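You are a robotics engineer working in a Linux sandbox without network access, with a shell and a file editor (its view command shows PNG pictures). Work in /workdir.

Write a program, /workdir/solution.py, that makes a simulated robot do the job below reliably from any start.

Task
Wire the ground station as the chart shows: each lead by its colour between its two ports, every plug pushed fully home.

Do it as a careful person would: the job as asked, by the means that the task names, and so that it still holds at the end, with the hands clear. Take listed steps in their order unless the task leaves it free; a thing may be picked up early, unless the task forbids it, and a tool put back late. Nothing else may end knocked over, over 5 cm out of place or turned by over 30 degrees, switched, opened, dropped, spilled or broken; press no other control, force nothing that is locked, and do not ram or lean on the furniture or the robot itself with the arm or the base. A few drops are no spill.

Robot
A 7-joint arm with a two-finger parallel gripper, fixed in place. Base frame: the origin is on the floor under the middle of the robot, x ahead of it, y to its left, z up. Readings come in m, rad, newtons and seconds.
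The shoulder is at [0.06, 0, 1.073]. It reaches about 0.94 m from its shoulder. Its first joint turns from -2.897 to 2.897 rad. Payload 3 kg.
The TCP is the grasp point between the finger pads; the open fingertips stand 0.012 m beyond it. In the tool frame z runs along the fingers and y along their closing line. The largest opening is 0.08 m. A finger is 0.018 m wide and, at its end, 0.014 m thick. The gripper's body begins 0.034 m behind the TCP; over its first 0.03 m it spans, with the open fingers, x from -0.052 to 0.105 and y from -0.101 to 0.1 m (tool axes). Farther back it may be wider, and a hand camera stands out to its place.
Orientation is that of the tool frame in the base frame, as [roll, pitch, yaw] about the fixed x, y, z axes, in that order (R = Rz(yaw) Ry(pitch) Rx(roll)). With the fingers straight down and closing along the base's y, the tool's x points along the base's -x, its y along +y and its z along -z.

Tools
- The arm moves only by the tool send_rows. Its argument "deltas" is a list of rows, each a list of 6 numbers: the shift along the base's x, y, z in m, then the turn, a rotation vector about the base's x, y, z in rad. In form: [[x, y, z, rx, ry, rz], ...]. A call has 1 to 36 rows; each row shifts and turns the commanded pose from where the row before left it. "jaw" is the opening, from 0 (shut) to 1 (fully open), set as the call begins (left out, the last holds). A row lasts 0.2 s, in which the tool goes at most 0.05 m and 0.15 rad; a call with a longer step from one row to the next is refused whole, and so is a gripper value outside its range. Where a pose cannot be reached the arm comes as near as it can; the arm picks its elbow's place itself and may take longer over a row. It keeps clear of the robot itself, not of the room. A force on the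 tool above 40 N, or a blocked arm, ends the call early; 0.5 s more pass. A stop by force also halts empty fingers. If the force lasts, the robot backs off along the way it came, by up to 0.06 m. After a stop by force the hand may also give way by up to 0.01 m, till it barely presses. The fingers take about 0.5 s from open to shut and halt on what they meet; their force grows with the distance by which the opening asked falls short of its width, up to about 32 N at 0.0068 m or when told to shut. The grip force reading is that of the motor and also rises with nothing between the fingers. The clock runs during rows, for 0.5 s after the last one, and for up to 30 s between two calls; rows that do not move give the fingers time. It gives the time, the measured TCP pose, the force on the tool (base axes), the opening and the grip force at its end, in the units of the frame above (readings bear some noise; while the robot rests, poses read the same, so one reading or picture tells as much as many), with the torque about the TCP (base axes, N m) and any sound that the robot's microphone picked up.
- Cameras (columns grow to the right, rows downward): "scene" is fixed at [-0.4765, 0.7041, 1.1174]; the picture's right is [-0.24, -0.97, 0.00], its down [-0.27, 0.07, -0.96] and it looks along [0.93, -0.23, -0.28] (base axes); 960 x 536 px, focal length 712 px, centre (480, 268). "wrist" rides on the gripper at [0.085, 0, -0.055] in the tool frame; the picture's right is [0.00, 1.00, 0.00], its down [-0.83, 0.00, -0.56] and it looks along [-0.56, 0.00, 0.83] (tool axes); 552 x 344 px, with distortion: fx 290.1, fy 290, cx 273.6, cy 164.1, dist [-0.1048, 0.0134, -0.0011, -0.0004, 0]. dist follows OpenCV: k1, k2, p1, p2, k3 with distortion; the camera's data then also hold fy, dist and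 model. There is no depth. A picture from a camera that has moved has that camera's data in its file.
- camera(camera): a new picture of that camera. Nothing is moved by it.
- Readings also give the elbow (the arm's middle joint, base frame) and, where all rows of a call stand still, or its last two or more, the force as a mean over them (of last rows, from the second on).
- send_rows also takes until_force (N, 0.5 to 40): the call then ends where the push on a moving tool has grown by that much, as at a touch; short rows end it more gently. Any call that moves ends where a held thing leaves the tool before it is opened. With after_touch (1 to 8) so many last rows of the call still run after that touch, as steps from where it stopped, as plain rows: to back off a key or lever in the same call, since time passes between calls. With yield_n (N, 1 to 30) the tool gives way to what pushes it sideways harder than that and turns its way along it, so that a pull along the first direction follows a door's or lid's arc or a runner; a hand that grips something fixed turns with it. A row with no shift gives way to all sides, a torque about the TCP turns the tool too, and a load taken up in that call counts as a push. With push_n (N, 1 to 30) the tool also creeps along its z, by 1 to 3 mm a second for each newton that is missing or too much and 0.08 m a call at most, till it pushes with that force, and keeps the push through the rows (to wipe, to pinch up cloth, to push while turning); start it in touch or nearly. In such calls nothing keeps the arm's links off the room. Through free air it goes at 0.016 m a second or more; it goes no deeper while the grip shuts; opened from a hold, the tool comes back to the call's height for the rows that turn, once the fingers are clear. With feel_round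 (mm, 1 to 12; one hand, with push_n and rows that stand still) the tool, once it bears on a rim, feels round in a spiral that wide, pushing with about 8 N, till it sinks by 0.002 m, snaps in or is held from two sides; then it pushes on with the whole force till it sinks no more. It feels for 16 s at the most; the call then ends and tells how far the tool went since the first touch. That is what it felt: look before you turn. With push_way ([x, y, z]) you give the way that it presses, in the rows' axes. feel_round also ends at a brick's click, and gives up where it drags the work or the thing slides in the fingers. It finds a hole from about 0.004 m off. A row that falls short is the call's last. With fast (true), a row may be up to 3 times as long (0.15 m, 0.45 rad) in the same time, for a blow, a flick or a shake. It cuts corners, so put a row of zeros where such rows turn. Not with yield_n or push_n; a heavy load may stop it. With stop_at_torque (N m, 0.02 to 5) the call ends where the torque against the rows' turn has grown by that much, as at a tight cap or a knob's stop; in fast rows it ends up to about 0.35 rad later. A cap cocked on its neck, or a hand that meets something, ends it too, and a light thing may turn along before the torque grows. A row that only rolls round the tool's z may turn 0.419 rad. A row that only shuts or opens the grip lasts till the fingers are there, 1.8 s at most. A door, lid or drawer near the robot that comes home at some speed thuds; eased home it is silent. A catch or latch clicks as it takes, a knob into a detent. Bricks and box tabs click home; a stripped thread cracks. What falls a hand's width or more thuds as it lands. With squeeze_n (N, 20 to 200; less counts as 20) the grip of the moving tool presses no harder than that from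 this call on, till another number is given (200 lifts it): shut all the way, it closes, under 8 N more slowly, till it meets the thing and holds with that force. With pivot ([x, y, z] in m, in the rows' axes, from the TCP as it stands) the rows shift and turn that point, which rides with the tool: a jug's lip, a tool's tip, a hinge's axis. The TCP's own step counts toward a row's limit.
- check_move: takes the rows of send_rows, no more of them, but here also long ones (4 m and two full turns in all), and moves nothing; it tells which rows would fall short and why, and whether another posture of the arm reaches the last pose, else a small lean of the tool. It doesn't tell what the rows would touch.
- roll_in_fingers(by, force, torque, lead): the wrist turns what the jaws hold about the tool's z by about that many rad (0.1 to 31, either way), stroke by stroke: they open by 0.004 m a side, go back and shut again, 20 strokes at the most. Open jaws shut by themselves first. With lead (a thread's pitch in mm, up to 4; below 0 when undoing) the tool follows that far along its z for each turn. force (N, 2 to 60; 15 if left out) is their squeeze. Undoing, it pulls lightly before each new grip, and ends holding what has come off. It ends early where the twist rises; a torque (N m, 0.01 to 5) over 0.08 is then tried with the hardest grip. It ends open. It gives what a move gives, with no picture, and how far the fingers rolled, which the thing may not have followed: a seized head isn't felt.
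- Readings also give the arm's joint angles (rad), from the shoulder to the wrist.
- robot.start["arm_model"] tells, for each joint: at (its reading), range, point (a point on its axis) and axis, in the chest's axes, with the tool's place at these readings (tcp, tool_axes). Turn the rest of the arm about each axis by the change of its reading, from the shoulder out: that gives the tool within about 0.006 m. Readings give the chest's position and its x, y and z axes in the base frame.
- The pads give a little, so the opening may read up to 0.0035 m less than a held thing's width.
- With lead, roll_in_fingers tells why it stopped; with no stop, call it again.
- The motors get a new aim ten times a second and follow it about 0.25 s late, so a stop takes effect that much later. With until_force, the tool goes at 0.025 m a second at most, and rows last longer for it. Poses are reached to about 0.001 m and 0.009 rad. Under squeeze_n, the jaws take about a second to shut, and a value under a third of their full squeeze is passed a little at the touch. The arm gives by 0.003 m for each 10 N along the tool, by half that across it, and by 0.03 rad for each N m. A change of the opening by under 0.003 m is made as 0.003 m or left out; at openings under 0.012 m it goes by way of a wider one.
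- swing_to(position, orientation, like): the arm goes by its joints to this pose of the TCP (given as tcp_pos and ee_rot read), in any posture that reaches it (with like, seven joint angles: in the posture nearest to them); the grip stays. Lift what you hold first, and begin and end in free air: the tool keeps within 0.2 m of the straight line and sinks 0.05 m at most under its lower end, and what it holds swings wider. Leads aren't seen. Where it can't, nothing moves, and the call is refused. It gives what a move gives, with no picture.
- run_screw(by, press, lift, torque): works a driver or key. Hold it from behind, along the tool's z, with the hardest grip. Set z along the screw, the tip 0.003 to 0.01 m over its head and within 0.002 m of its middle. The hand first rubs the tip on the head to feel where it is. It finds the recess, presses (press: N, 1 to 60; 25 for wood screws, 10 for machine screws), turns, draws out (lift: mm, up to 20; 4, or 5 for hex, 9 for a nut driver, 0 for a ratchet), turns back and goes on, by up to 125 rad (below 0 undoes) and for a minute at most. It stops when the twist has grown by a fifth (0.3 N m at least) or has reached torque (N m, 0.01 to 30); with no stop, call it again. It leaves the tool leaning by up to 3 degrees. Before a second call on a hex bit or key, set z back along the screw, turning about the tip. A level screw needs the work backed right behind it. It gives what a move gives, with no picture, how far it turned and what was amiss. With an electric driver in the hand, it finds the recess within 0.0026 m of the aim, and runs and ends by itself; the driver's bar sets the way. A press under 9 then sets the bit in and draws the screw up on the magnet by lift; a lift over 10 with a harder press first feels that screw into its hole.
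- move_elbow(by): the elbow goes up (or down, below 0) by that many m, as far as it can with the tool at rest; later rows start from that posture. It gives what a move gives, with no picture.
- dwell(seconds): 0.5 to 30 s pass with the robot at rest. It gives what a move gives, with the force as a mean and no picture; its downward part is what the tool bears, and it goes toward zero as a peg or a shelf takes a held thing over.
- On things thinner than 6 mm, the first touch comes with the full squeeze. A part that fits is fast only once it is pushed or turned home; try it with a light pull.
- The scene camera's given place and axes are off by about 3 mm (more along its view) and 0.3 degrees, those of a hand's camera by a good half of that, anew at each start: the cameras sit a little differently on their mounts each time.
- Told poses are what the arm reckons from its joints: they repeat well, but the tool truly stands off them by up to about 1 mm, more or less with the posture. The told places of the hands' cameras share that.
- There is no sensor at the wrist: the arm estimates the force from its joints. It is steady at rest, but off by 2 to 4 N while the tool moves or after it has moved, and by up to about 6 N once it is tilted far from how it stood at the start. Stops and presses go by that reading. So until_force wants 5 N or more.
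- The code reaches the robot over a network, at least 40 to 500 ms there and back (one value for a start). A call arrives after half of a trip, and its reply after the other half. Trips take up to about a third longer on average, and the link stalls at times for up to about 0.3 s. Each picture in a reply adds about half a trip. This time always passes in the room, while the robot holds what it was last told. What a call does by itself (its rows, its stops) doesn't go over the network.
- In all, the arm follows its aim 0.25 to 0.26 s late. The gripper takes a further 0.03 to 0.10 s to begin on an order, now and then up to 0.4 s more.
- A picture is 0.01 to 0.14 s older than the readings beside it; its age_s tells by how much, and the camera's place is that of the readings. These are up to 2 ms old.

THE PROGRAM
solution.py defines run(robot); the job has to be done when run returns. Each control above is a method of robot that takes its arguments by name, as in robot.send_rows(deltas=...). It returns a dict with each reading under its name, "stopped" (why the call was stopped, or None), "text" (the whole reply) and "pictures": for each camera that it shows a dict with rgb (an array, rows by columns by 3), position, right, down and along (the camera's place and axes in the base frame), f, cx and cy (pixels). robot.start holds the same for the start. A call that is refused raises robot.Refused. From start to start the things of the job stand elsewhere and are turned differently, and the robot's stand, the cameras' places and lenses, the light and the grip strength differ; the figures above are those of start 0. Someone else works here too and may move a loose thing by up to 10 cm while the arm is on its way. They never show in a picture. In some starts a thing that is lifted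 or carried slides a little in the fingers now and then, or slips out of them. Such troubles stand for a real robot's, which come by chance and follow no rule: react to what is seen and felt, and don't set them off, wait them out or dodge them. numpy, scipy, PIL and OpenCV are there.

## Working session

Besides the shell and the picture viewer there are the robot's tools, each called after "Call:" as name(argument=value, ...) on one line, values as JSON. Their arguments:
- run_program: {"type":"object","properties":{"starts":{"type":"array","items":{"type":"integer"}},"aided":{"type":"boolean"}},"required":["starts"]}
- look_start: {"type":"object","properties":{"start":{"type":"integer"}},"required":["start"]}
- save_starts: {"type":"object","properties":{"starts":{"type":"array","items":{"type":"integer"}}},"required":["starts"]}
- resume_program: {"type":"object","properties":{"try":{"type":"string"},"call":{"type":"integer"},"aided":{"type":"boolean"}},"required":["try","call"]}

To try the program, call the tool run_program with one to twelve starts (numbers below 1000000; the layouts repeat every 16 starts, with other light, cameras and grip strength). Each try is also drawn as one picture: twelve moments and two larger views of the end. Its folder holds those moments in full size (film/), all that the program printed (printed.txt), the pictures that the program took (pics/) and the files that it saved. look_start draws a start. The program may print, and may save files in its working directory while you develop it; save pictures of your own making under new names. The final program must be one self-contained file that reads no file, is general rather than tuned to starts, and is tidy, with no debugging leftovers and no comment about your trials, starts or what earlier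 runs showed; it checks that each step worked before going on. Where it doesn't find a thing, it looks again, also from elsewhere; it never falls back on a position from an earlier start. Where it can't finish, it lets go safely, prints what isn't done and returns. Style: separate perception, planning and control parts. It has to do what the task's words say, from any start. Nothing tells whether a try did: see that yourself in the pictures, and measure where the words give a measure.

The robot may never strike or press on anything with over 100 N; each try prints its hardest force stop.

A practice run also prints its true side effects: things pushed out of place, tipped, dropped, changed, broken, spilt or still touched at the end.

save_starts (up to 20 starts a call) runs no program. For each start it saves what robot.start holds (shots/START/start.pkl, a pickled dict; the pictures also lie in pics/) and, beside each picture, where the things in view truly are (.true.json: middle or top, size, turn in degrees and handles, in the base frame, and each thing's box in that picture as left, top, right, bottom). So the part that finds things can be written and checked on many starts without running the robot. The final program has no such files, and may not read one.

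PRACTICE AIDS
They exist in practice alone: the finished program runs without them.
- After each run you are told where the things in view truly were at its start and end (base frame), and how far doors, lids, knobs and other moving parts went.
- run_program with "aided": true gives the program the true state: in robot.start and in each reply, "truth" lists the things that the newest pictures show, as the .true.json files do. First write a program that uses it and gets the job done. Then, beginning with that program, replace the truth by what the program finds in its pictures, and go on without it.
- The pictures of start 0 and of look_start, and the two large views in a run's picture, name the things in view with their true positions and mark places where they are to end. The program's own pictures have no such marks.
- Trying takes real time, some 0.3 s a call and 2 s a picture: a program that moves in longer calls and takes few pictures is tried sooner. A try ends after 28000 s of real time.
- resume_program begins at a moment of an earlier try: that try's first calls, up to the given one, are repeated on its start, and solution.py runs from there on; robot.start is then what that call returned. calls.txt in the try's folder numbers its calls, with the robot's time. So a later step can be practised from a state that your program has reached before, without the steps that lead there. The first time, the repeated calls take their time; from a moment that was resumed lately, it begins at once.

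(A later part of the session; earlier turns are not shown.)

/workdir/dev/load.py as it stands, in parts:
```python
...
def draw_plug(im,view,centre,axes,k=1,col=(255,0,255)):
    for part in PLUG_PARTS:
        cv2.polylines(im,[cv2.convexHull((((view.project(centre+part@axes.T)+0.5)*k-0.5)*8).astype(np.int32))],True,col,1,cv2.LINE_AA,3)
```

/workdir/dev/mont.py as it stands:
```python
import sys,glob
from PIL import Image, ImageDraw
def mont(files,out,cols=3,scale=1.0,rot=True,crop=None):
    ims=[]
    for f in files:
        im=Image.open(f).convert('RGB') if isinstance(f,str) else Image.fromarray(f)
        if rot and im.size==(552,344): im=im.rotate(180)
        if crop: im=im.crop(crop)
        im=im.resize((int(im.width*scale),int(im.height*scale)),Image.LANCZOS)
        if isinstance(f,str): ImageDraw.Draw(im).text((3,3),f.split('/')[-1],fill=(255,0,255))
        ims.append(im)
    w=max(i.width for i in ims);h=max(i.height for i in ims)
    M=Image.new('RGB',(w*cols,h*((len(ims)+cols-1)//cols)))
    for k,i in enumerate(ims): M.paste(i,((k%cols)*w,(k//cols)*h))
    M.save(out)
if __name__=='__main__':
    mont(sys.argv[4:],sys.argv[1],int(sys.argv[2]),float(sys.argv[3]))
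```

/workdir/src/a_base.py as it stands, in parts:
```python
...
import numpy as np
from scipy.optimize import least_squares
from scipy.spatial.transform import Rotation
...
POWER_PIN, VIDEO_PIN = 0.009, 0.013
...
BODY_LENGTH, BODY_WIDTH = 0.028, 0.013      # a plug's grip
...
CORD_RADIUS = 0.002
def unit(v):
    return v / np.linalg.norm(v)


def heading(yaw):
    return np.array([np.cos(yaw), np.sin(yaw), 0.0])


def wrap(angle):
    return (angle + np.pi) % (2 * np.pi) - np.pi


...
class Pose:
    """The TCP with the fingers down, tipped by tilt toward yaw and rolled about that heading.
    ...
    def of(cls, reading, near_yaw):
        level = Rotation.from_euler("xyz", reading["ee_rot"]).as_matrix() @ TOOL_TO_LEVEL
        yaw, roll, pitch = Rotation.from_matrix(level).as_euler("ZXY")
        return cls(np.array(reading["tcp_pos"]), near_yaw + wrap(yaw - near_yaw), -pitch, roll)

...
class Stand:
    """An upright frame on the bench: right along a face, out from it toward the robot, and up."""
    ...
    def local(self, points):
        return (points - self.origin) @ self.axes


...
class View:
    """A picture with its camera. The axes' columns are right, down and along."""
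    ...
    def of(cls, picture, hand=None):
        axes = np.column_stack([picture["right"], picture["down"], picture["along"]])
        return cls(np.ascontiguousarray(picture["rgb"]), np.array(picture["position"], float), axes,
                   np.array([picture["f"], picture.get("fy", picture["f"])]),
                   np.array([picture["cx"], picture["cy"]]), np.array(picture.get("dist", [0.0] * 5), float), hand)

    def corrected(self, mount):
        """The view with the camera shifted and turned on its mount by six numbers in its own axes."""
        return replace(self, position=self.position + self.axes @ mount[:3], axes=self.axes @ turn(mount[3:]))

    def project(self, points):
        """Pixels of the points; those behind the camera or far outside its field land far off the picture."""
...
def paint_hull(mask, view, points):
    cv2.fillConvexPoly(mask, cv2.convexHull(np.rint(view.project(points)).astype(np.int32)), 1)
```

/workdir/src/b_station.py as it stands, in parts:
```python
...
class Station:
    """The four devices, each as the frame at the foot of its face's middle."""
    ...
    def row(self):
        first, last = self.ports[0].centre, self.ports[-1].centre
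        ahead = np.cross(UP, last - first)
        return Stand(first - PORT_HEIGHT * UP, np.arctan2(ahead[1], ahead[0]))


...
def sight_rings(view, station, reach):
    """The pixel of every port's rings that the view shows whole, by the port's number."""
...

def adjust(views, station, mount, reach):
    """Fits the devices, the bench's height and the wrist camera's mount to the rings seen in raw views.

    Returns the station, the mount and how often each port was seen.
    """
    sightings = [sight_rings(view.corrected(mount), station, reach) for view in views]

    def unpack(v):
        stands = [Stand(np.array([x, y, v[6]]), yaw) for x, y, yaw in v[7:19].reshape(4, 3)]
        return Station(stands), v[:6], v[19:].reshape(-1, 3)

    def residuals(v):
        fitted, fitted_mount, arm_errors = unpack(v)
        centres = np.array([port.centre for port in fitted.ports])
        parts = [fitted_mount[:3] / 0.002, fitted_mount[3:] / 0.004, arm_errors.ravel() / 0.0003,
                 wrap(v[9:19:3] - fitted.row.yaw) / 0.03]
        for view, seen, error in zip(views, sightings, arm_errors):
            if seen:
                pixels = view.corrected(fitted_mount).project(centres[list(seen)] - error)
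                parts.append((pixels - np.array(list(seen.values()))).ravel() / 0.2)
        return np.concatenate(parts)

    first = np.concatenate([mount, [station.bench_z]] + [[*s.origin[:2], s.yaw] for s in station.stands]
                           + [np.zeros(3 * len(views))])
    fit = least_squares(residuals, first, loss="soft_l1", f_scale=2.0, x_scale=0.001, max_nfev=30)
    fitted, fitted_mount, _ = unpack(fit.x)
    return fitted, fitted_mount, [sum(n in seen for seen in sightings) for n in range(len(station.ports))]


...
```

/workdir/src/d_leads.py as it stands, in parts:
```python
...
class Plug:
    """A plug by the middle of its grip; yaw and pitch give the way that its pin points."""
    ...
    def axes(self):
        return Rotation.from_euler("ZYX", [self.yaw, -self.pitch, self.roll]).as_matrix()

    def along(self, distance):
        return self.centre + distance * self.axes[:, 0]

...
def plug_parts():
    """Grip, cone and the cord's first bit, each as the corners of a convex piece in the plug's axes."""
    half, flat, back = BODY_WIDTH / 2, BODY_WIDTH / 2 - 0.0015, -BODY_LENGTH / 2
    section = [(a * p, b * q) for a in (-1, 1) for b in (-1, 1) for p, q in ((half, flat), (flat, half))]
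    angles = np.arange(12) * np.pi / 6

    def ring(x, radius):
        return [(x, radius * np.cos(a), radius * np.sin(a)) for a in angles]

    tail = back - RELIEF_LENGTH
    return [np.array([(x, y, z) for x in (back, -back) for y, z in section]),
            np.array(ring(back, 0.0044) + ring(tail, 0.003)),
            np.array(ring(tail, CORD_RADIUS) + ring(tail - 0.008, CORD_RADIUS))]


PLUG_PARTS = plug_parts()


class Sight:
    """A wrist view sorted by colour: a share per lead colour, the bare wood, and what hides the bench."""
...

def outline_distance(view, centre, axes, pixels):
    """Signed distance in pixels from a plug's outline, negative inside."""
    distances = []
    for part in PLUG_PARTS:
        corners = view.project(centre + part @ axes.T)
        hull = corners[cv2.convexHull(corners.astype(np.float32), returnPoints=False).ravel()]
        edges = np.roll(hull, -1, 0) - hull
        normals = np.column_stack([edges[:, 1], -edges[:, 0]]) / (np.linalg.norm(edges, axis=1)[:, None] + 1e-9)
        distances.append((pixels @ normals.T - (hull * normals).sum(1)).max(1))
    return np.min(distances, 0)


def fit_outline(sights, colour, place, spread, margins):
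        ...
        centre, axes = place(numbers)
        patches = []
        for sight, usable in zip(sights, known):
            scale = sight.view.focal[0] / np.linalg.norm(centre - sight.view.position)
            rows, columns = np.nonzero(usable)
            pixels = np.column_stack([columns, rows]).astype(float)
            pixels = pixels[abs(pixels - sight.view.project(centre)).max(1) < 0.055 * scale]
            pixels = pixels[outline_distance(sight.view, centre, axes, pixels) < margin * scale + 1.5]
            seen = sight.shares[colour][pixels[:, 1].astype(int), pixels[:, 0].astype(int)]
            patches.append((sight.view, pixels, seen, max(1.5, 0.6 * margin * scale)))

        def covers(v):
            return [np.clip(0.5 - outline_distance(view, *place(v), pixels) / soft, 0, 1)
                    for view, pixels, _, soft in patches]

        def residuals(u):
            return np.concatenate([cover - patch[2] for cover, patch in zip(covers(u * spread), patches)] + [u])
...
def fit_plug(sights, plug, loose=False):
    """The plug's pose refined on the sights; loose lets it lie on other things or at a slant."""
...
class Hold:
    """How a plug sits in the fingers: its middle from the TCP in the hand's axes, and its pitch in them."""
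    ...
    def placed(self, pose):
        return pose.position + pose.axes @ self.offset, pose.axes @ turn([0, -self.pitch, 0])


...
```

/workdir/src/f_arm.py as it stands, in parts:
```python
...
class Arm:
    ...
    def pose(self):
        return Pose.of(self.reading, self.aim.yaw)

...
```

```bash
cd /workdir; sed -n '222,254p' runs/008_start0/log.txt | cut -c1-220; grep -n "== blue \[3, 5\]" -A24 runs/008_start0/log.txt | tail -14 | cut -c1-220;  grep -n "done True" -B6 -A4 runs/008_start0/log.txt | tail -11 | cut -c1-220
```

```text
 hold [ -0.4   0.  -14.4] 6.1 seen [  2.9  -0.5 -13.6] -8.8 0.82 assumed [err r0.4 o1.0 u-6.9 yaw-0 pitch0.1 true tilt59] seen [err r0.9 o-2.4 u-6.2 yaw-0 pitch-14.8 true tilt59]
 send 3 {'until_force': 10} t 318.2 err [ 0.4 -0.2 -1. ] F [ 0.8 -1.3 -0.4] w 0.0122  
 send 1 {} t 319.0 err [ 0.9  0.4 -0.6] F [ 0.  -1.3 -0.6] w 0.0122  
  at [ 0.  13.1  0.2] [ 0.9  0.9 -0.6]
 send 1 {'until_force': 7} t 320.2 err [-7.5 -7.1 -1. ] F [ 0.1 -2.5  0.1] w 0.0122  stopped in row 1: the force on the tool changed by as much a
  at [-0.6  6.3 -0.2] [1.8 1.7 0.1]
 send 3 {'push_n': 20, 'push_way': [0.7079938917804969, 0.7062185562568475, 0.0], 'feel_round': 4} t 328.8 err [-0.8  1.3  9.8] F [-4.5 -7.8  2.2] w 0.0122  
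  at [-2.1  6.   9.6] [2.3 8.7 2.2]
 done False 
 send 1 {} t 329.6 err [ 2.1  1.4 10.1] F [ 0.7 -0.9 -0.8] w 0.0122  
 send 2 {'until_force': 10} t 331.8 err [2.6 1.  9.9] F [ 0.8 -1.3 -0.8] w 0.0122  
 send 1 {'jaw': 0.2875} t 332.8 err [2.4 1.  9.8] F [ 0.6 -1.3 -0.7] w 0.0235  
 send 8 {'jaw': 1} t 335.0 err [ 2.2  2.1 10.3] F [ 1.7 -1.8  0.2] w 0.0799  
  pic 45
 send 7 {'jaw': 1} t 337.0 err [2.4 1.4 9.8] F [ 0.2 -0.3  0. ] w 0.0799  
  pic 46
 send 7 {'jaw': 1} t 339.1 err [3.5 1.3 9.6] F [ 1.9  0.1 -0.8] w 0.0799  
  pic 47
== blue [3] ['(179,34,6 y26 p0 r0 m0.89)']
 send 13 {'jaw': 0.7} t 343.1 err [2.8 1.8 9.8] F [ 0.7 -0.5 -1. ] w 0.0561  
  pic 48
 closer [ 0.4  2.5 -3.2] 0.86 [err r-0.2 o-1.7 u-5.3 yaw1 pitch20.0 true tilt84]
 grasp 1.13 [ 0.    0.35 -0.12] 0.0238
 send 3 {'jaw': 0.2875} t 344.9 err [ 3.1  1.4 10. ] F [1.4 0.  0.2] w 0.0231  
 send 1 {'until_force': 7} t 346.4 err [ 3.   1.2 10.6] F [ 1.3 -0.4 -0.7] w 0.0231  
 send 1 {'jaw': 0.0} t 347.3 err [3.2 1.1 9.8] F [ 1.3 -0.3 -0.6] w 0.0  
 send 1 {'jaw': 0.33749999999999997} t 348.3 err [3.1 1.1 9.8] F [ 1.2 -0.2 -0.4] w 0.0269  
 send 12 {'jaw': 1} t 351.3 err [ 3.   1.3 10.5] F [ 2.1 -0.3 -0.3] w 0.0796  
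  pic 49
 send 7 {'jaw': 1} t 353.4 err [ 2.7  0.7 10.3] F [ 0.1  0.8 -0.3] w 0.0796  
  pic 50
 send 7 {'jaw': 1} t 356.2 err [ 1.7  2.2 10.5] F [-0.8 -0.8 -0.3] w 0.0796  
  pic 51
164- send 4 {'until_force': 10} t 227.8 err [-0.3 -0.7 -1.1] F [ 1.1 -0.4 -1.3] w 0.0122  
165- send 1 {} t 228.5 err [ 0.  -0.8 -0.6] F [ 1.1 -0.1 -1.8] w 0.0122  
166- send 1 {} t 229.3 err [ 0.2 -0.9 -0.2] F [ 1.   0.2 -2.2] w 0.0122  
167- send 1 {} t 230.1 err [ 0.4 -1.1  0.1] F [ 0.9  0.  -1.9] w 0.0122  
168- send 1 {} t 230.8 err [ 0.8 -0.3 -0.6] F [ 1.3  0.5 -1.6] w 0.0122  
169-  at [-0.3 13.6 -0.6] [ 0.6 -1.3 -1.6]
170- send 1 {'until_force': 7} t 231.9 err [ -9.9 -11.6   0.3] F [ 0.6 -3.7  0.9] w 0.0122  stopped in row 1: the force on the tool changed by as much a
171-  at [ 0.2 11.2  0.3] [3.  2.2 0.9]
172- send 3 {'push_n': 20, 'push_way': [0.7080975107047369, 0.7061146616051497, 0.0], 'feel_round': 4} t 235.4 err [7.1 6.5 1.6] F [-6.4 -8.6  1.2] w 0.0122 snap stopped in row 3: it sank and bears again, or is held from
173-  at [0.7 1.5 1.9] [ 1.5 10.6  1.2]
174- done True snap
175- send 1 {} t 236.2 err [0. 0. 0.] F [-0.6 -1.4 -1.4] w 0.0122  
176- send 1 {'jaw': 0.2875} t 237.2 err [0. 0. 0.] F [-0.6 -0.6 -1.5] w 0.0231  
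177- send 3 {} t 238.3 err [ 0.2 -0.2 -1. ] F [ 1.2 -1.  -2.4] w 0.0231  
341- send 4 {'until_force': 10} t 453.3 err [ 0.6  0.4 -0.2] F [ 1.3 -0.8 -0.3] w 0.0122  
342-  at [ 0.1 17.3 -0.2] [ 1.5 -0.4 -0.3]
343- send 1 {'until_force': 7} t 454.7 err [-7.5 -8.2  0.4] F [ 1.7  0.4 -0.4] w 0.0122  stopped in row 1: the force on the tool changed by as much a
344-  at [0.5 7.1 0.4] [ 0.9 -1.5 -0.4]
345- send 6 {'push_n': 20, 'push_way': [0.7080975107047369, 0.7061146616051497, 0.0]} t 456.5 err [ 4.4  4.4 -0.2] F [ -8.2 -11.1   3. ] w 0.0122 snap 
346-  at [0.5 0.9 0.2] [ 2.1 13.7  3. ]
347: done True snap
348- send 1 {} t 457.2 err [ 0.8  0.5 -1.2] F [-23.9 -27.1   8.6] w 0.0122  
349- send 1 {'jaw': 0.2875} t 459.1 err [ 0.7  0.5 -1.1] F [ 1.7 -0.2 -0.6] w 0.0231  
350- send 3 {} t 460.3 err [ 7.9  8.5 -1.2] F [ 2.1 -1.3 -2. ] w 0.0231  
351- send 7 {'jaw': 1} t 463.0 err [ 8.4  9.1 -0.8] F [ 1.5 -0.6 -1.4] w 0.0799  
```

```bash
cd /workdir; cat > dev/runlib.py <<'EOF'
from load import *
from PIL import Image
def loadrun(run):
    d=pickle.load(open(f'/workdir/runs/{run}/state.pkl','rb'))
    files=sorted(glob.glob(f'/workdir/runs/{run}/pics/*_wrist.png'),key=lambda f:int(os.path.basename(f).split('_')[0]))[1:]
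    st=Station([Stand(*s) for s in d['stands']])
    def view(k):
        p=dict(d['pics'][k]); p['rgb']=np.array(Image.open(files[k]).convert('RGB'))
        return View.of(p,(Pose(*p['hand'][0]),p['hand'][1])).corrected(d['mount'])
    return st,view,d
EOF
cat > dev/t6.py <<'EOF'
from runlib import *
st,view,d=loadrun('008_start0')
ims=[]
v=view(14); im=cv2.resize(v.rgb,None,fx=4,fy=4,interpolation=cv2.INTER_CUBIC)
h=Hold('green',np.array([0.0020,0,-0.0092]),np.radians(-15.0))
draw_plug(im,v,*h.placed(v.hand[0]),k=4)
ims.append(im[4*60:4*300,4*170:4*380][::-1,::-1])
v=view(13); im=cv2.resize(v.rgb,None,fx=4,fy=4,interpolation=cv2.INTER_CUBIC)
p=Plug('green',np.array([0.412,0.568,0.7465])+0.001*heading(np.radians(29)),np.radians(29))
draw_plug(im,v,p.centre,p.axes,k=4)
ims.append(im[4*60:4*300,4*170:4*380][::-1,::-1])
cv2.imwrite('/tmp/a.png',np.hstack(ims)[...,::-1])
EOF
cd dev; python3 t6.py
```

```text
(no output)
```

View /tmp/a.png

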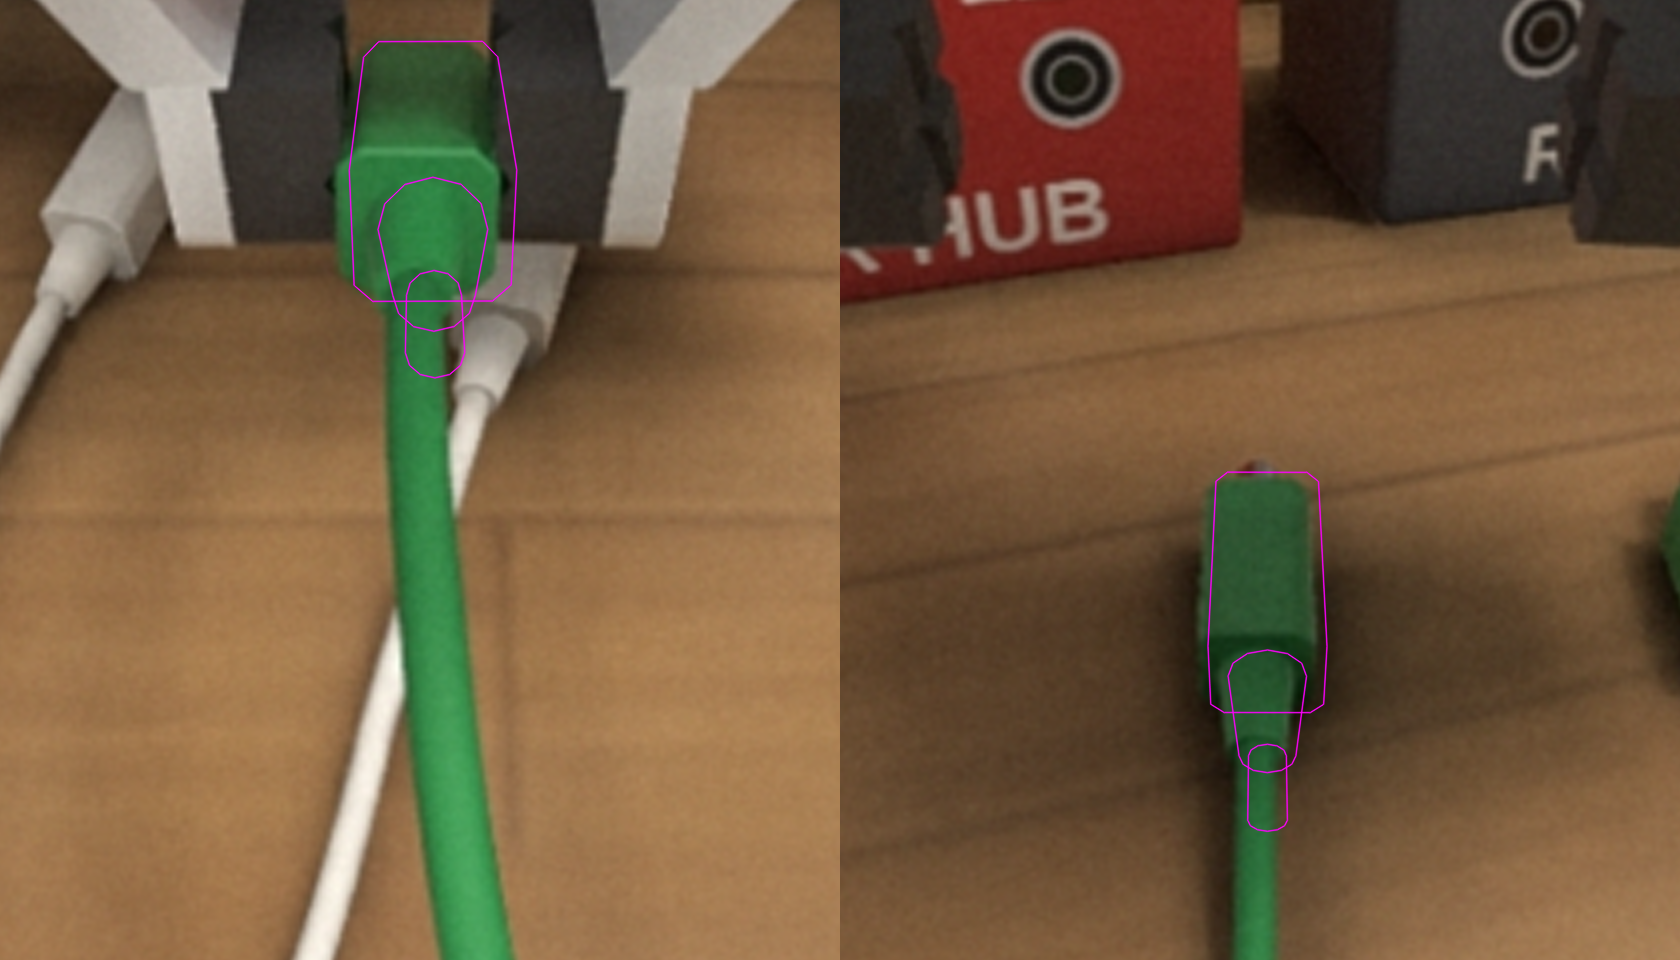

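```bash
cd /workdir/dev; cat > t7.py <<'EOF'
from runlib import *
st,view,d=loadrun('008_start0')
med=np.median([view(k).rgb for k in range(9)],0).astype(np.uint8)
v=view(3)
a=[cv2.resize(x[150:344,90:460][::-1,::-1],None,fx=4,fy=4,interpolation=cv2.INTER_CUBIC) for x in (med,view(14).rgb)]
cv2.imwrite('/tmp/a.png',np.vstack(a)[...,::-1])
EOF
python3 t7.py
```

```text
(no output)
```

View /tmp/a.png

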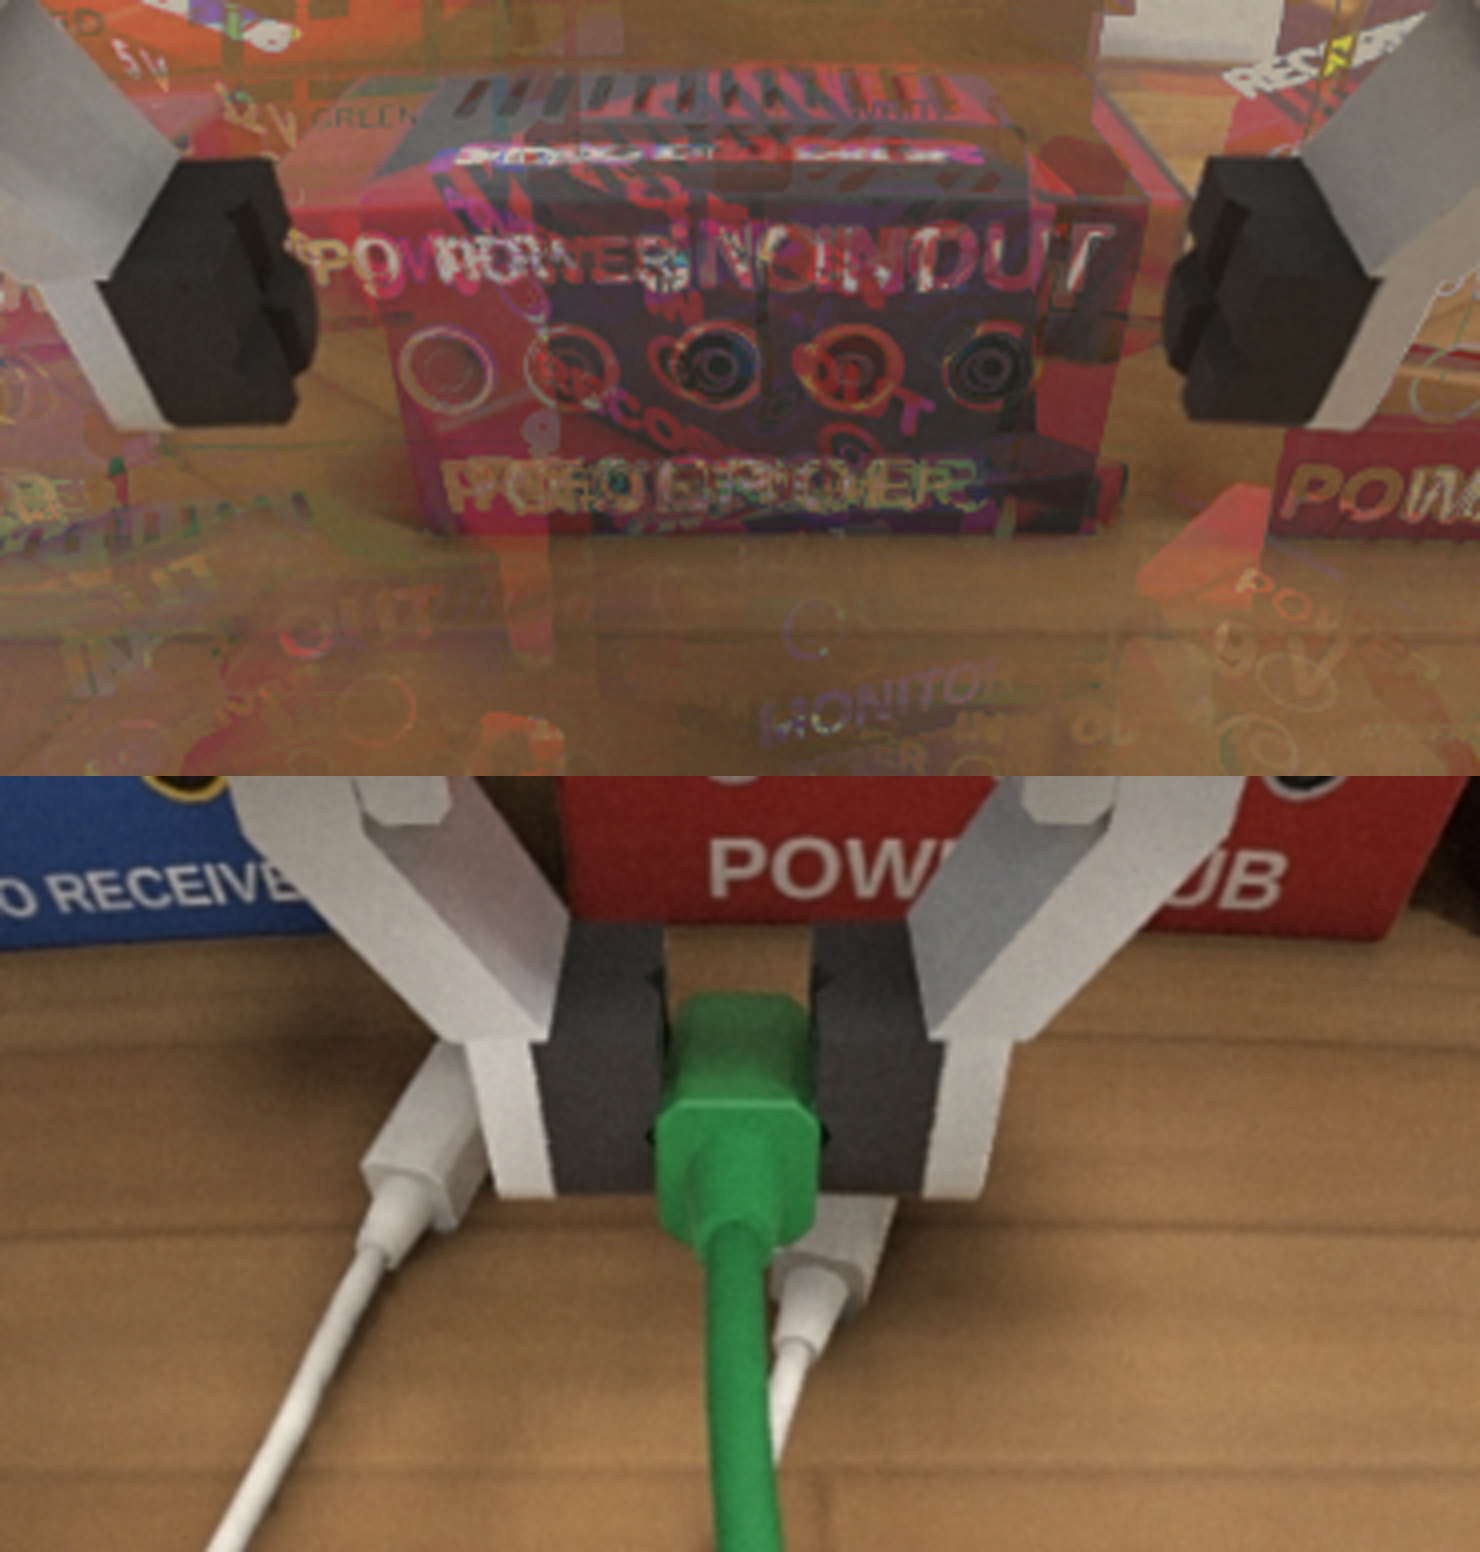

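```bash
cd /workdir/dev; cat > t8.py <<'EOF'
from runlib import *
from scipy.ndimage import map_coordinates, gaussian_filter1d
def seams(pose,opening,q):
    fA,lA,lB,uB=q
    out=[]
    for side in (-1,1):
        out.append([(fA,side*(opening/2+lA),u) for u in(-0.007,0.005)])
        out.append([(f,side*(opening/2+lB),uB) for f in(-0.005,0.005)])
    return pose.position+np.array(out)@pose.axes.T
def sight(view,q,reach):
    g=np.log(view.rgb.astype(np.float32).mean(2)+10); res=[]
    for a,b in view.project(seams(*view.hand,q)):
        n=unit(np.array([b[1]-a[1],a[0]-b[0]])); n*=np.sign(n[0]*(a[0]-view.centre[0]))
        t=np.arange(-reach,reach,0.1); P=np.linspace(a,b,25)[:,None]+t[:,None]*n
        prof=map_coordinates(view.rgb.astype(np.float32).mean(2),[P[...,1],P[...,0]],order=1).mean(0)
        d=gaussian_filter1d(prof,8,order=1); k=d.argmax()
        res.append(((a+b)/2+t[k]*n,n,t[k],prof[max(k-25,0)],prof[min(k+25,len(t)-1)]))
    return res
q=np.array([-0.00875,0.0085,0.0076,0.009]); R=[]
for f in sorted(glob.glob('/workdir/shots/*/start.pkl'),key=lambda f:int(f.split('/')[-2])):
    s=pickle.load(open(f,'rb')); v=View.of(s['pictures']['wrist'],(Pose.of(s,0),s['gripper_width']))
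    r=sight(v,q,18); R.append([x[2] for x in r]); print(f.split('/')[-2],np.round(R[-1],1),[(int(x[3]),int(x[4])) for x in r])
R=np.array(R); print(np.median(R,0),R.mean(0),R.std(0))
st,view,d=loadrun('008_start0')
for k in (1,2,3,13,14): print(view(k).hand[1],np.round([x[2] for x in sight(view(k),q,12)],2))
EOF
python3 t8.py
```

```text
0 [  2.2 -11.4   6.3  -8.5] [(48, 132), (50, 132), (45, 127), (75, 125)]
1 [  8.4   3.1  -9.5 -13.3] [(38, 117), (41, 121), (40, 146), (40, 111)]
2 [ 6.9  0.1 -2.1 -8.8] [(46, 163), (45, 136), (46, 164), (43, 125)]
3 [ 2.8 -6.7  6.1 -4.2] [(38, 135), (48, 140), (40, 134), (53, 130)]
4 [  0.1 -13.2  -2.5 -15.8] [(53, 146), (51, 126), (67, 164), (52, 134)]
5 [ 7.6  0.6  1.  -5. ] [(42, 146), (49, 146), (37, 128), (44, 122)]
6 [10.   1.6 10.3  2.2] [(33, 128), (41, 112), (47, 175), (52, 133)]
7 [ 0.5 -3.7  2.5 -1.1] [(42, 153), (42, 135), (46, 159), (43, 117)]
8 [  8.5  -3.7  -1.7 -12.4] [(83, 254), (131, 226), (95, 254), (73, 242)]
9 [ 9.4  0.1  1.9 -7. ] [(35, 122), (55, 129), (45, 158), (51, 137)]
10 [ 4.7 -1.  -0.5 -6.7] [(44, 151), (80, 163), (61, 213), (65, 167)]
11 [11.5  1.1  1.6 -7.6] [(37, 133), (63, 134), (38, 137), (40, 111)]
12 [ 8.1  6.  -7.4 -9.1] [(54, 160), (50, 150), (47, 169), (43, 115)]
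13 [ 2.6 -3.2  2.3 -3.4] [(31, 113), (33, 115), (29, 104), (34, 96)]
14 [ 3.6 -4.9  3.7 -4.2] [(42, 150), (51, 139), (48, 170), (51, 137)]
15 [  0.6 -10.1   1.6  -9. ] [(71, 209), (64, 167), (61, 195), (60, 141)]
16 [ -2.8 -10.3  -3.5 -10.4] [(38, 135), (38, 130), (44, 158), (45, 125)]
17 [ -4.  -13.4   3.   -5.8] [(41, 125), (45, 130), (46, 163), (52, 133)]
18 [ 2.7 -8.9  5.7 -7. ] [(48, 166), (48, 131), (58, 187), (65, 147)]
19 [ 6.1 -0.5 -0.6 -7.4] [(47, 165), (61, 153), (52, 174), (52, 132)]
20 [ 8.3  2.3  3.  -2. ] [(46, 163), (56, 142), (56, 201), (64, 174)]
21 [ 7.3  2.4  4.1 -0.6] [(35, 121), (39, 119), (45, 156), (47, 135)]
22 [ 3.7 -4.3 -0.4 -8.2] [(45, 159), (68, 150), (63, 220), (62, 161)]
23 [  1.3  -9.9  -2.4 -13. ] [(42, 138), (51, 125), (57, 161), (47, 129)]
24 [ 7.3 -1.  -2.3 -9.3] [(39, 140), (62, 126), (45, 164), (46, 150)]
25 [ 6.7  5.6 -2.5 -2.3] [(58, 162), (53, 167), (58, 186), (62, 171)]
26 [ 3.4  0.8 11.2  7.8] [(32, 117), (39, 120), (44, 133), (46, 130)]
27 [ -5.1 -10.3   8.6   2.1] [(38, 135), (37, 130), (58, 199), (49, 120)]
28 [ 7.4 -3.3  1.5 -8.2] [(54, 192), (89, 157), (62, 217), (59, 149)]
29 [ 0.9 -7.9  4.8 -4.5] [(38, 132), (37, 129), (40, 143), (46, 116)]
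30 [ 8.5  1.8  6.1 -0.5] [(30, 115), (38, 107), (32, 117), (35, 100)]
31 [ 4.  -3.5  3.6 -3.3] [(30, 108), (35, 120), (35, 131), (41, 122)]
34 [  8.1  -4.3   2.6 -10.1] [(40, 148), (56, 116), (50, 150), (48, 123)]
39 [1.9 1.9 0.4 0.6] [(48, 147), (45, 134), (51, 148), (44, 120)]
42 [  3.1 -10.3   6.3  -8.2] [(47, 126), (62, 130), (65, 186), (62, 125)]
46 [ 7.6  2.9  0.4 -4.1] [(44, 149), (45, 146), (48, 168), (48, 137)]
[ 4.35 -3.25  1.75 -6.85] [ 4.55277778 -3.20833333  1.75555556 -5.78611111] [3.96291742 5.40079084 4.36147557 4.84860534]
0.0799 [-0.  -8.7  3.2 -5.5]
0.0799 [-0.8 -9.3  5.8 -3.5]
0.0799 [-0.  -8.7  6.1 -3.4]
0.0561 [-0.6 -8.   5.4 -2.2]
0.0122 [-0.7 -5.   6.4  2.1]
```

```bash
cd /workdir/dev; cat >> t8.py <<'EOF'
V=[]
for f in glob.glob('/workdir/shots/*/start.pkl'):
    s=pickle.load(open(f,'rb')); V.append(View.of(s['pictures']['wrist'],(Pose.of(s,0),s['gripper_width'])))
def res(x):
    R=np.array([[r[2] for r in sight(v,(x[0],0.0094,0.0071,x[1]),18)] for v in V]).mean(0); return (R[:2]+R[2:])/2
x=np.array([-0.00875,0.007])
for i in range(3):
    r=res(x); J=np.column_stack([(res(x+e)-r)/0.001 for e in np.eye(2)*0.001]); x=x-np.linalg.solve(J,r); print(x,r)
print(s['truth'][0] if 'truth' in s else None, open(glob.glob('/workdir/shots/0/pics/*scene.true.json')[0]).read()[:600])
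EOF
python3 t8.py | tail -22
```

```text
24 [ 7.3 -1.  -2.3 -9.3] [(39, 140), (62, 126), (45, 164), (46, 150)]
25 [ 6.7  5.6 -2.5 -2.3] [(58, 162), (53, 167), (58, 186), (62, 171)]
26 [ 3.4  0.8 11.2  7.8] [(32, 117), (39, 120), (44, 133), (46, 130)]
27 [ -5.1 -10.3   8.6   2.1] [(38, 135), (37, 130), (58, 199), (49, 120)]
28 [ 7.4 -3.3  1.5 -8.2] [(54, 192), (89, 157), (62, 217), (59, 149)]
29 [ 0.9 -7.9  4.8 -4.5] [(38, 132), (37, 129), (40, 143), (46, 116)]
30 [ 8.5  1.8  6.1 -0.5] [(30, 115), (38, 107), (32, 117), (35, 100)]
31 [ 4.  -3.5  3.6 -3.3] [(30, 108), (35, 120), (35, 131), (41, 122)]
34 [  8.1  -4.3   2.6 -10.1] [(40, 148), (56, 116), (50, 150), (48, 123)]
39 [1.9 1.9 0.4 0.6] [(48, 147), (45, 134), (51, 148), (44, 120)]
42 [  3.1 -10.3   6.3  -8.2] [(47, 126), (62, 130), (65, 186), (62, 125)]
46 [ 7.6  2.9  0.4 -4.1] [(44, 149), (45, 146), (48, 168), (48, 137)]
[ 4.35 -3.25  1.75 -6.85] [ 4.55277778 -3.20833333  1.75555556 -5.78611111] [3.96291742 5.40079084 4.36147557 4.84860534]
0.0799 [-0.  -8.7  3.2 -5.5]
0.0799 [-0.8 -9.3  5.8 -3.5]
0.0799 [-0.  -8.7  6.1 -3.4]
0.0561 [-0.6 -8.   5.4 -2.2]
0.0122 [-0.7 -5.   6.4  2.1]
[-0.00917777  0.00769882] [0.74444444 1.72083333]
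[-0.00917857  0.00769993] [0.00138889 0.00277778]
[-0.00917857  0.00769881] [ 2.55795385e-13 -2.77777778e-03]
None {"time_s": 0.0, "things": [{"name": "red lead", "centre": [0.127, 0.741, 0.743], "corners": [[0.057, 0.701, 0.742], [0.229, 0.731, 0.746], [0.216, 0.79, 0.746], [0.05, 0.743, 0.742]], "top_z": 0.747, "box": [239, 423, 343, 536]}, {"name": "red plug", "centre": [0.238, 0.794, 0.746], "size": [0.013, 0.013, 0.048], "yaw": -78.0, "tilt": 90, "foot_top_z": [0.74, 0.753], "box": [230, 414, 246, 439]}, {"name": "red plug", "centre": [0.25, 0.736, 0.746], "size": [0.013, 0.013, 0.048], "yaw": -78.0, "tilt": 90, "foot_top_z": [0.74, 0.753], "box": [286, 403, 304, 427]}, {"name": "white lead", "centre"
```

```bash
cd /workdir; python3 - <<'EOF'
import re
p='src/b_station.py'; s=open(p).read()
s=s.replace('''def adjust(views, station, mount, reach):
    """Fits the devices, the bench's height and the wrist camera's mount to the rings seen in raw views.

    Returns the station, the mount and how often each port was seen.
    """
    sightings = [sight_rings(view.corrected(mount), station, reach) for view in views]
''','''def pad_seams(view):
    """The ends of the four edges, two on each finger, where the black pad meets the grey finger."""
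    pose, opening = view.hand
    rear = [(-0.0092, opening / 2 + 0.0094, up) for up in (-0.007, 0.005)]
    top = [(forward, opening / 2 + 0.0071, 0.0077) for forward in (-0.005, 0.005)]
    return pose.position + np.vstack([[rear, top], np.array([rear, top]) * (1, -1, 1)]) @ pose.axes.T


def sight_seams(view):
    """Each pad seam as a pixel on it and its normal in the picture."""
    grey, steps = view.rgb.astype(np.float32).mean(2), np.arange(-18, 18, 0.1)
    seams = []
    for start, end in view.project(pad_seams(view)):
        normal = unit(np.array([end[1] - start[1], start[0] - end[0]]))
        normal *= np.sign(normal[0] * (start[0] - view.centre[0]))
        pixels = np.linspace(start, end, 25)[:, None] + steps[:, None] * normal
        profile = map_coordinates(grey, [pixels[..., 1], pixels[..., 0]], order=1).mean(0)
        seams.append(((start + end) / 2 + steps[gaussian_filter1d(profile, 8, order=1).argmax()] * normal, normal))
    return np.array(seams)


def adjust(views, station, mount, reach):
    """Fits the devices, the bench's height and the wrist camera's mount to the rings and fingers in raw views.

    Returns the station, the mount and how often each port was seen.
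    """
    sightings = [sight_rings(view.corrected(mount), station, reach) for view in views]
    on_seams, normals = np.median([sight_seams(view.corrected(mount)) for view in views], 0).swapaxes(0, 1)
''')
s=s.replace('''        parts = [fitted_mount[:3] / 0.002, fitted_mount[3:] / 0.004, arm_errors.ravel() / 0.0003,
                 wrap(v[9:19:3] - fitted.row.yaw) / 0.03]''','''        seams = views[0].corrected(fitted_mount).project(pad_seams(views[0]).mean(1))
        parts = [fitted_mount[:3] / 0.002, fitted_mount[3:] / 0.004, arm_errors.ravel() / 0.0004,
                 wrap(v[9:19:3] - fitted.row.yaw) / 0.03, ((seams - on_seams) * normals).sum(1) / 0.4]''')
open(p,'w').write(s)
p='src/a_base.py'; s=open(p).read()
s=s.replace("from scipy.optimize","from scipy.ndimage import gaussian_filter1d, map_coordinates\nfrom scipy.optimize")
open(p,'w').write(s)
p='src/d_leads.py'; s=open(p).read()
s=s.replace('''    """Grip, cone and the cord's first bit, each as the corners of a convex piece in the plug's axes."""''','''    """Grip and cone, then the rooms that pin and cord may take, as the corners of convex pieces in the plug's axes."""''')
s=s.replace('''    return [np.array([(x, y, z) for x in (back, -back) for y, z in section]),
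            np.array(ring(back, 0.0044) + ring(tail, 0.003)),
            np.array(ring(tail, CORD_RADIUS) + ring(tail - 0.008, CORD_RADIUS))]


PLUG_PARTS = plug_parts()''','''    return [np.array([(x, y, z) for x in (back, -back) for y, z in section]),
            np.array(ring(back, 0.0044) + ring(tail, 0.003)),
            np.array(ring(-back + 0.001, 0.003) + ring(-back + VIDEO_PIN, 0.003)),
            np.array(ring(tail, 0.003) + ring(tail - 0.012, 0.006))]


GRIP, CONE, PIN_ROOM, CORD_ROOM = plug_parts()''')
s=s.replace('''def outline_distance(view, centre, axes, pixels):
    """Signed distance in pixels from a plug's outline, negative inside."""
    distances = []
    for part in PLUG_PARTS:''','''def outline_distance(view, centre, axes, pixels, parts=(GRIP, CONE)):
    """Signed distance in pixels from a plug's outline, negative inside."""
    distances = []
    for part in parts:''')
s=s.replace('''            seen = sight.shares[colour]''','''            unsure = (CORD_ROOM, PIN_ROOM) if colour == "white" else (CORD_ROOM,)
            pixels = pixels[(outline_distance(sight.view, centre, axes, pixels, unsure) > 0)
                            | (outline_distance(sight.view, centre, axes, pixels) < -1.5)]
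            seen = sight.shares[colour]''')
s=s.replace('''        for part in PLUG_PARTS:
            paint_hull(own, sight.view, plug.centre + part @ plug.axes.T)
        paint_hull(own, sight.view, [plug.along(0), plug.along(BODY_LENGTH / 2 + VIDEO_PIN)])
''','''        for part in (GRIP, CONE, PIN_ROOM):
            paint_hull(own, sight.view, plug.centre + part @ plug.axes.T)
''')
open(p,'w').write(s)
p='dev/load.py'; s=open(p).read(); s=s.replace('PLUG_PARTS','(GRIP,CONE)'); open(p,'w').write(s)
EOF
cat > dev/t9.py <<'EOF'
from runlib import *
st,view,d=loadrun('008_start0')
raw=lambda k: replace(view(k),position=np.array(d['pics'][k]['position']),axes=np.column_stack([d['pics'][k][a] for a in('right','down','along')]))
m=np.zeros(6); views=[raw(k) for k in range(9)]; s2=st
for reach in (0.008,0.003): s2,m,c=adjust(views,s2,m,reach)
print((d['mount']*1e3).round(1),(m*1e3).round(1),s2.bench_z); print(np.array([st.row.local(b.centre)-st.row.local(a.centre) for a,b in zip(st.ports,s2.ports)]).round(4)[[0,3,6,9]]*1e3)
S=lambda k: Sight(raw(k).corrected(m),s2)
def rep(p,c,yaw):
    e=Stand(np.array(c),np.radians(yaw+90)).local(p.along(0.001 if p.colour in('white','yellow') else -0.001))*1e3
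    return f"{e.round(1)} yaw {np.degrees(wrap(p.yaw-np.radians(yaw+90))):.1f} p {np.degrees(p.pitch):.1f} r {np.degrees(p.roll):.1f} m {p.match:.3f}"
for col,ks,c,yaw in (('green',(13,11,10),(0.412,0.568,0.7465),-61),('blue',(33,32),(0.614,0.362,0.7465),-57),('white',(52,49,50),(0.368,0.64,0.7465),-61),('blue',(48,45,46),(0.414,0.653,0.748),-27)):
    p=Plug(col,np.array(c),np.radians(yaw+90)); SS=[S(k) for k in ks]
    print(col,[np.round(s2.row.local(s.view.hand[0].position),2) for s in SS])
    for ss in (SS[:1],SS[1:],SS): print('  flat',rep(fit_plug(ss,p),c,yaw),'| loose',rep(fit_plug(ss,p,True),c,yaw))
EOF
cd dev; python3 t9.py; grep -n "pic \|==" ../runs/008_start0/log.txt | sed -n 32,45p | cut -c1-40 | tr '\n' ';'
```

```text
[ 0.1  1.3 -0.5 -5.1  1.   1.7] [-0.6  1.3 -1.5 -5.1  1.1  1.6] 0.7404121508808499
[[0.6 0.5 0.7]
 [0.7 0.6 0.7]
 [0.7 0.5 0.7]
 [0.7 0.6 0.7]]
green [array([0.23, 0.09, 0.07]), array([0.28, 0.17, 0.22]), array([0.02, 0.17, 0.22])]
  flat [-0.5  0.5 -0. ] yaw 0.2 p -1.4 r 0.3 m 0.949 | loose [-0.5  0.6  0.2] yaw 0.3 p -2.8 r 0.6 m 0.949
  flat [0.  0.8 0.5] yaw 0.3 p -0.4 r 0.3 m 0.924 | loose [-0.   1.1  1.2] yaw 0.1 p 0.0 r 2.1 m 0.935
  flat [-0.3  0.9  0.5] yaw -0.0 p -1.9 r -1.0 m 0.900 | loose [-0.3  1.3  1. ] yaw -0.1 p -3.2 r -1.7 m 0.917
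blue [array([0.52, 0.1 , 0.07]), array([0.54, 0.17, 0.22])]
  flat [-0.2  1.1 -0.2] yaw 0.4 p -2.4 r 0.1 m 0.952 | loose [-0.2  0.5 -0.8] yaw 0.4 p -4.0 r 0.2 m 0.955
  flat [ 0.6  1.2 -0. ] yaw 1.0 p -0.1 r 1.0 m 0.928 | loose [ 0.3  0.1 -2.1] yaw 1.2 p -2.8 r 2.4 m 0.935
  flat [-0.1  0.8 -0.5] yaw 0.2 p -2.0 r -0.9 m 0.882 | loose [-0.2 -0.7 -2.2] yaw 0.4 p -2.2 r -0.4 m 0.901
white [array([0.17, 0.08, 0.08]), array([0.02, 0.17, 0.23]), array([0.28, 0.17, 0.23])]
  flat [ -0.7 -34.3  -0.6] yaw 0.3 p 2.0 r 0.2 m 0.000 | loose [ -0.7 -28.6 -30.3] yaw 2.9 p -44.9 r 9.6 m 0.000
  flat [ -2.5 -18.2   0.1] yaw 7.4 p 0.4 r -1.3 m 0.000 | loose [  5.4  -9.2 -21.3] yaw 1.2 p -16.9 r -25.5 m 0.000
  flat [ -2.7 -28.4  -0.3] yaw 5.5 p 1.8 r -2.4 m 0.000 | loose [  0.3 -21.2 -29.7] yaw -1.8 p -50.5 r 0.9 m 0.000
blue [array([0.18, 0.03, 0.09]), array([0.02, 0.17, 0.23]), array([0.28, 0.17, 0.23])]
  flat [ 2.4  5.4 -0.1] yaw 7.5 p -2.4 r -0.4 m 0.937 | loose [ 2.6  1.8 -4.5] yaw 6.8 p 1.4 r -12.6 m 0.946
  flat [3.6 6.4 0.5] yaw 8.0 p -1.1 r -1.1 m 0.695 | loose [3.5 7.5 2.8] yaw 7.8 p -1.3 r -1.9 m 0.796
  flat [2.7 5.9 0.4] yaw 7.1 p -3.1 r -2.7 m 0.599 | loose [3.1 7.1 1.9] yaw 6.3 p -5.9 r -6.6 m 0.742
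122:== green [0, 2] ['(291,106,6 y-40 p1;124:  pic 28;131:  pic 29;148:  pic 30;150:  pic 31;152:  pic 32;153:== blue [3, 5] ['(582,108,7 y-12 p-0;155:  pic 33;162:  pic 34;179:  pic 35;181:  pic 36;183:  pic 37;184:== blue [3] ['(579,108,8 y-57 p5 r2 ;186:  pic 38;
```

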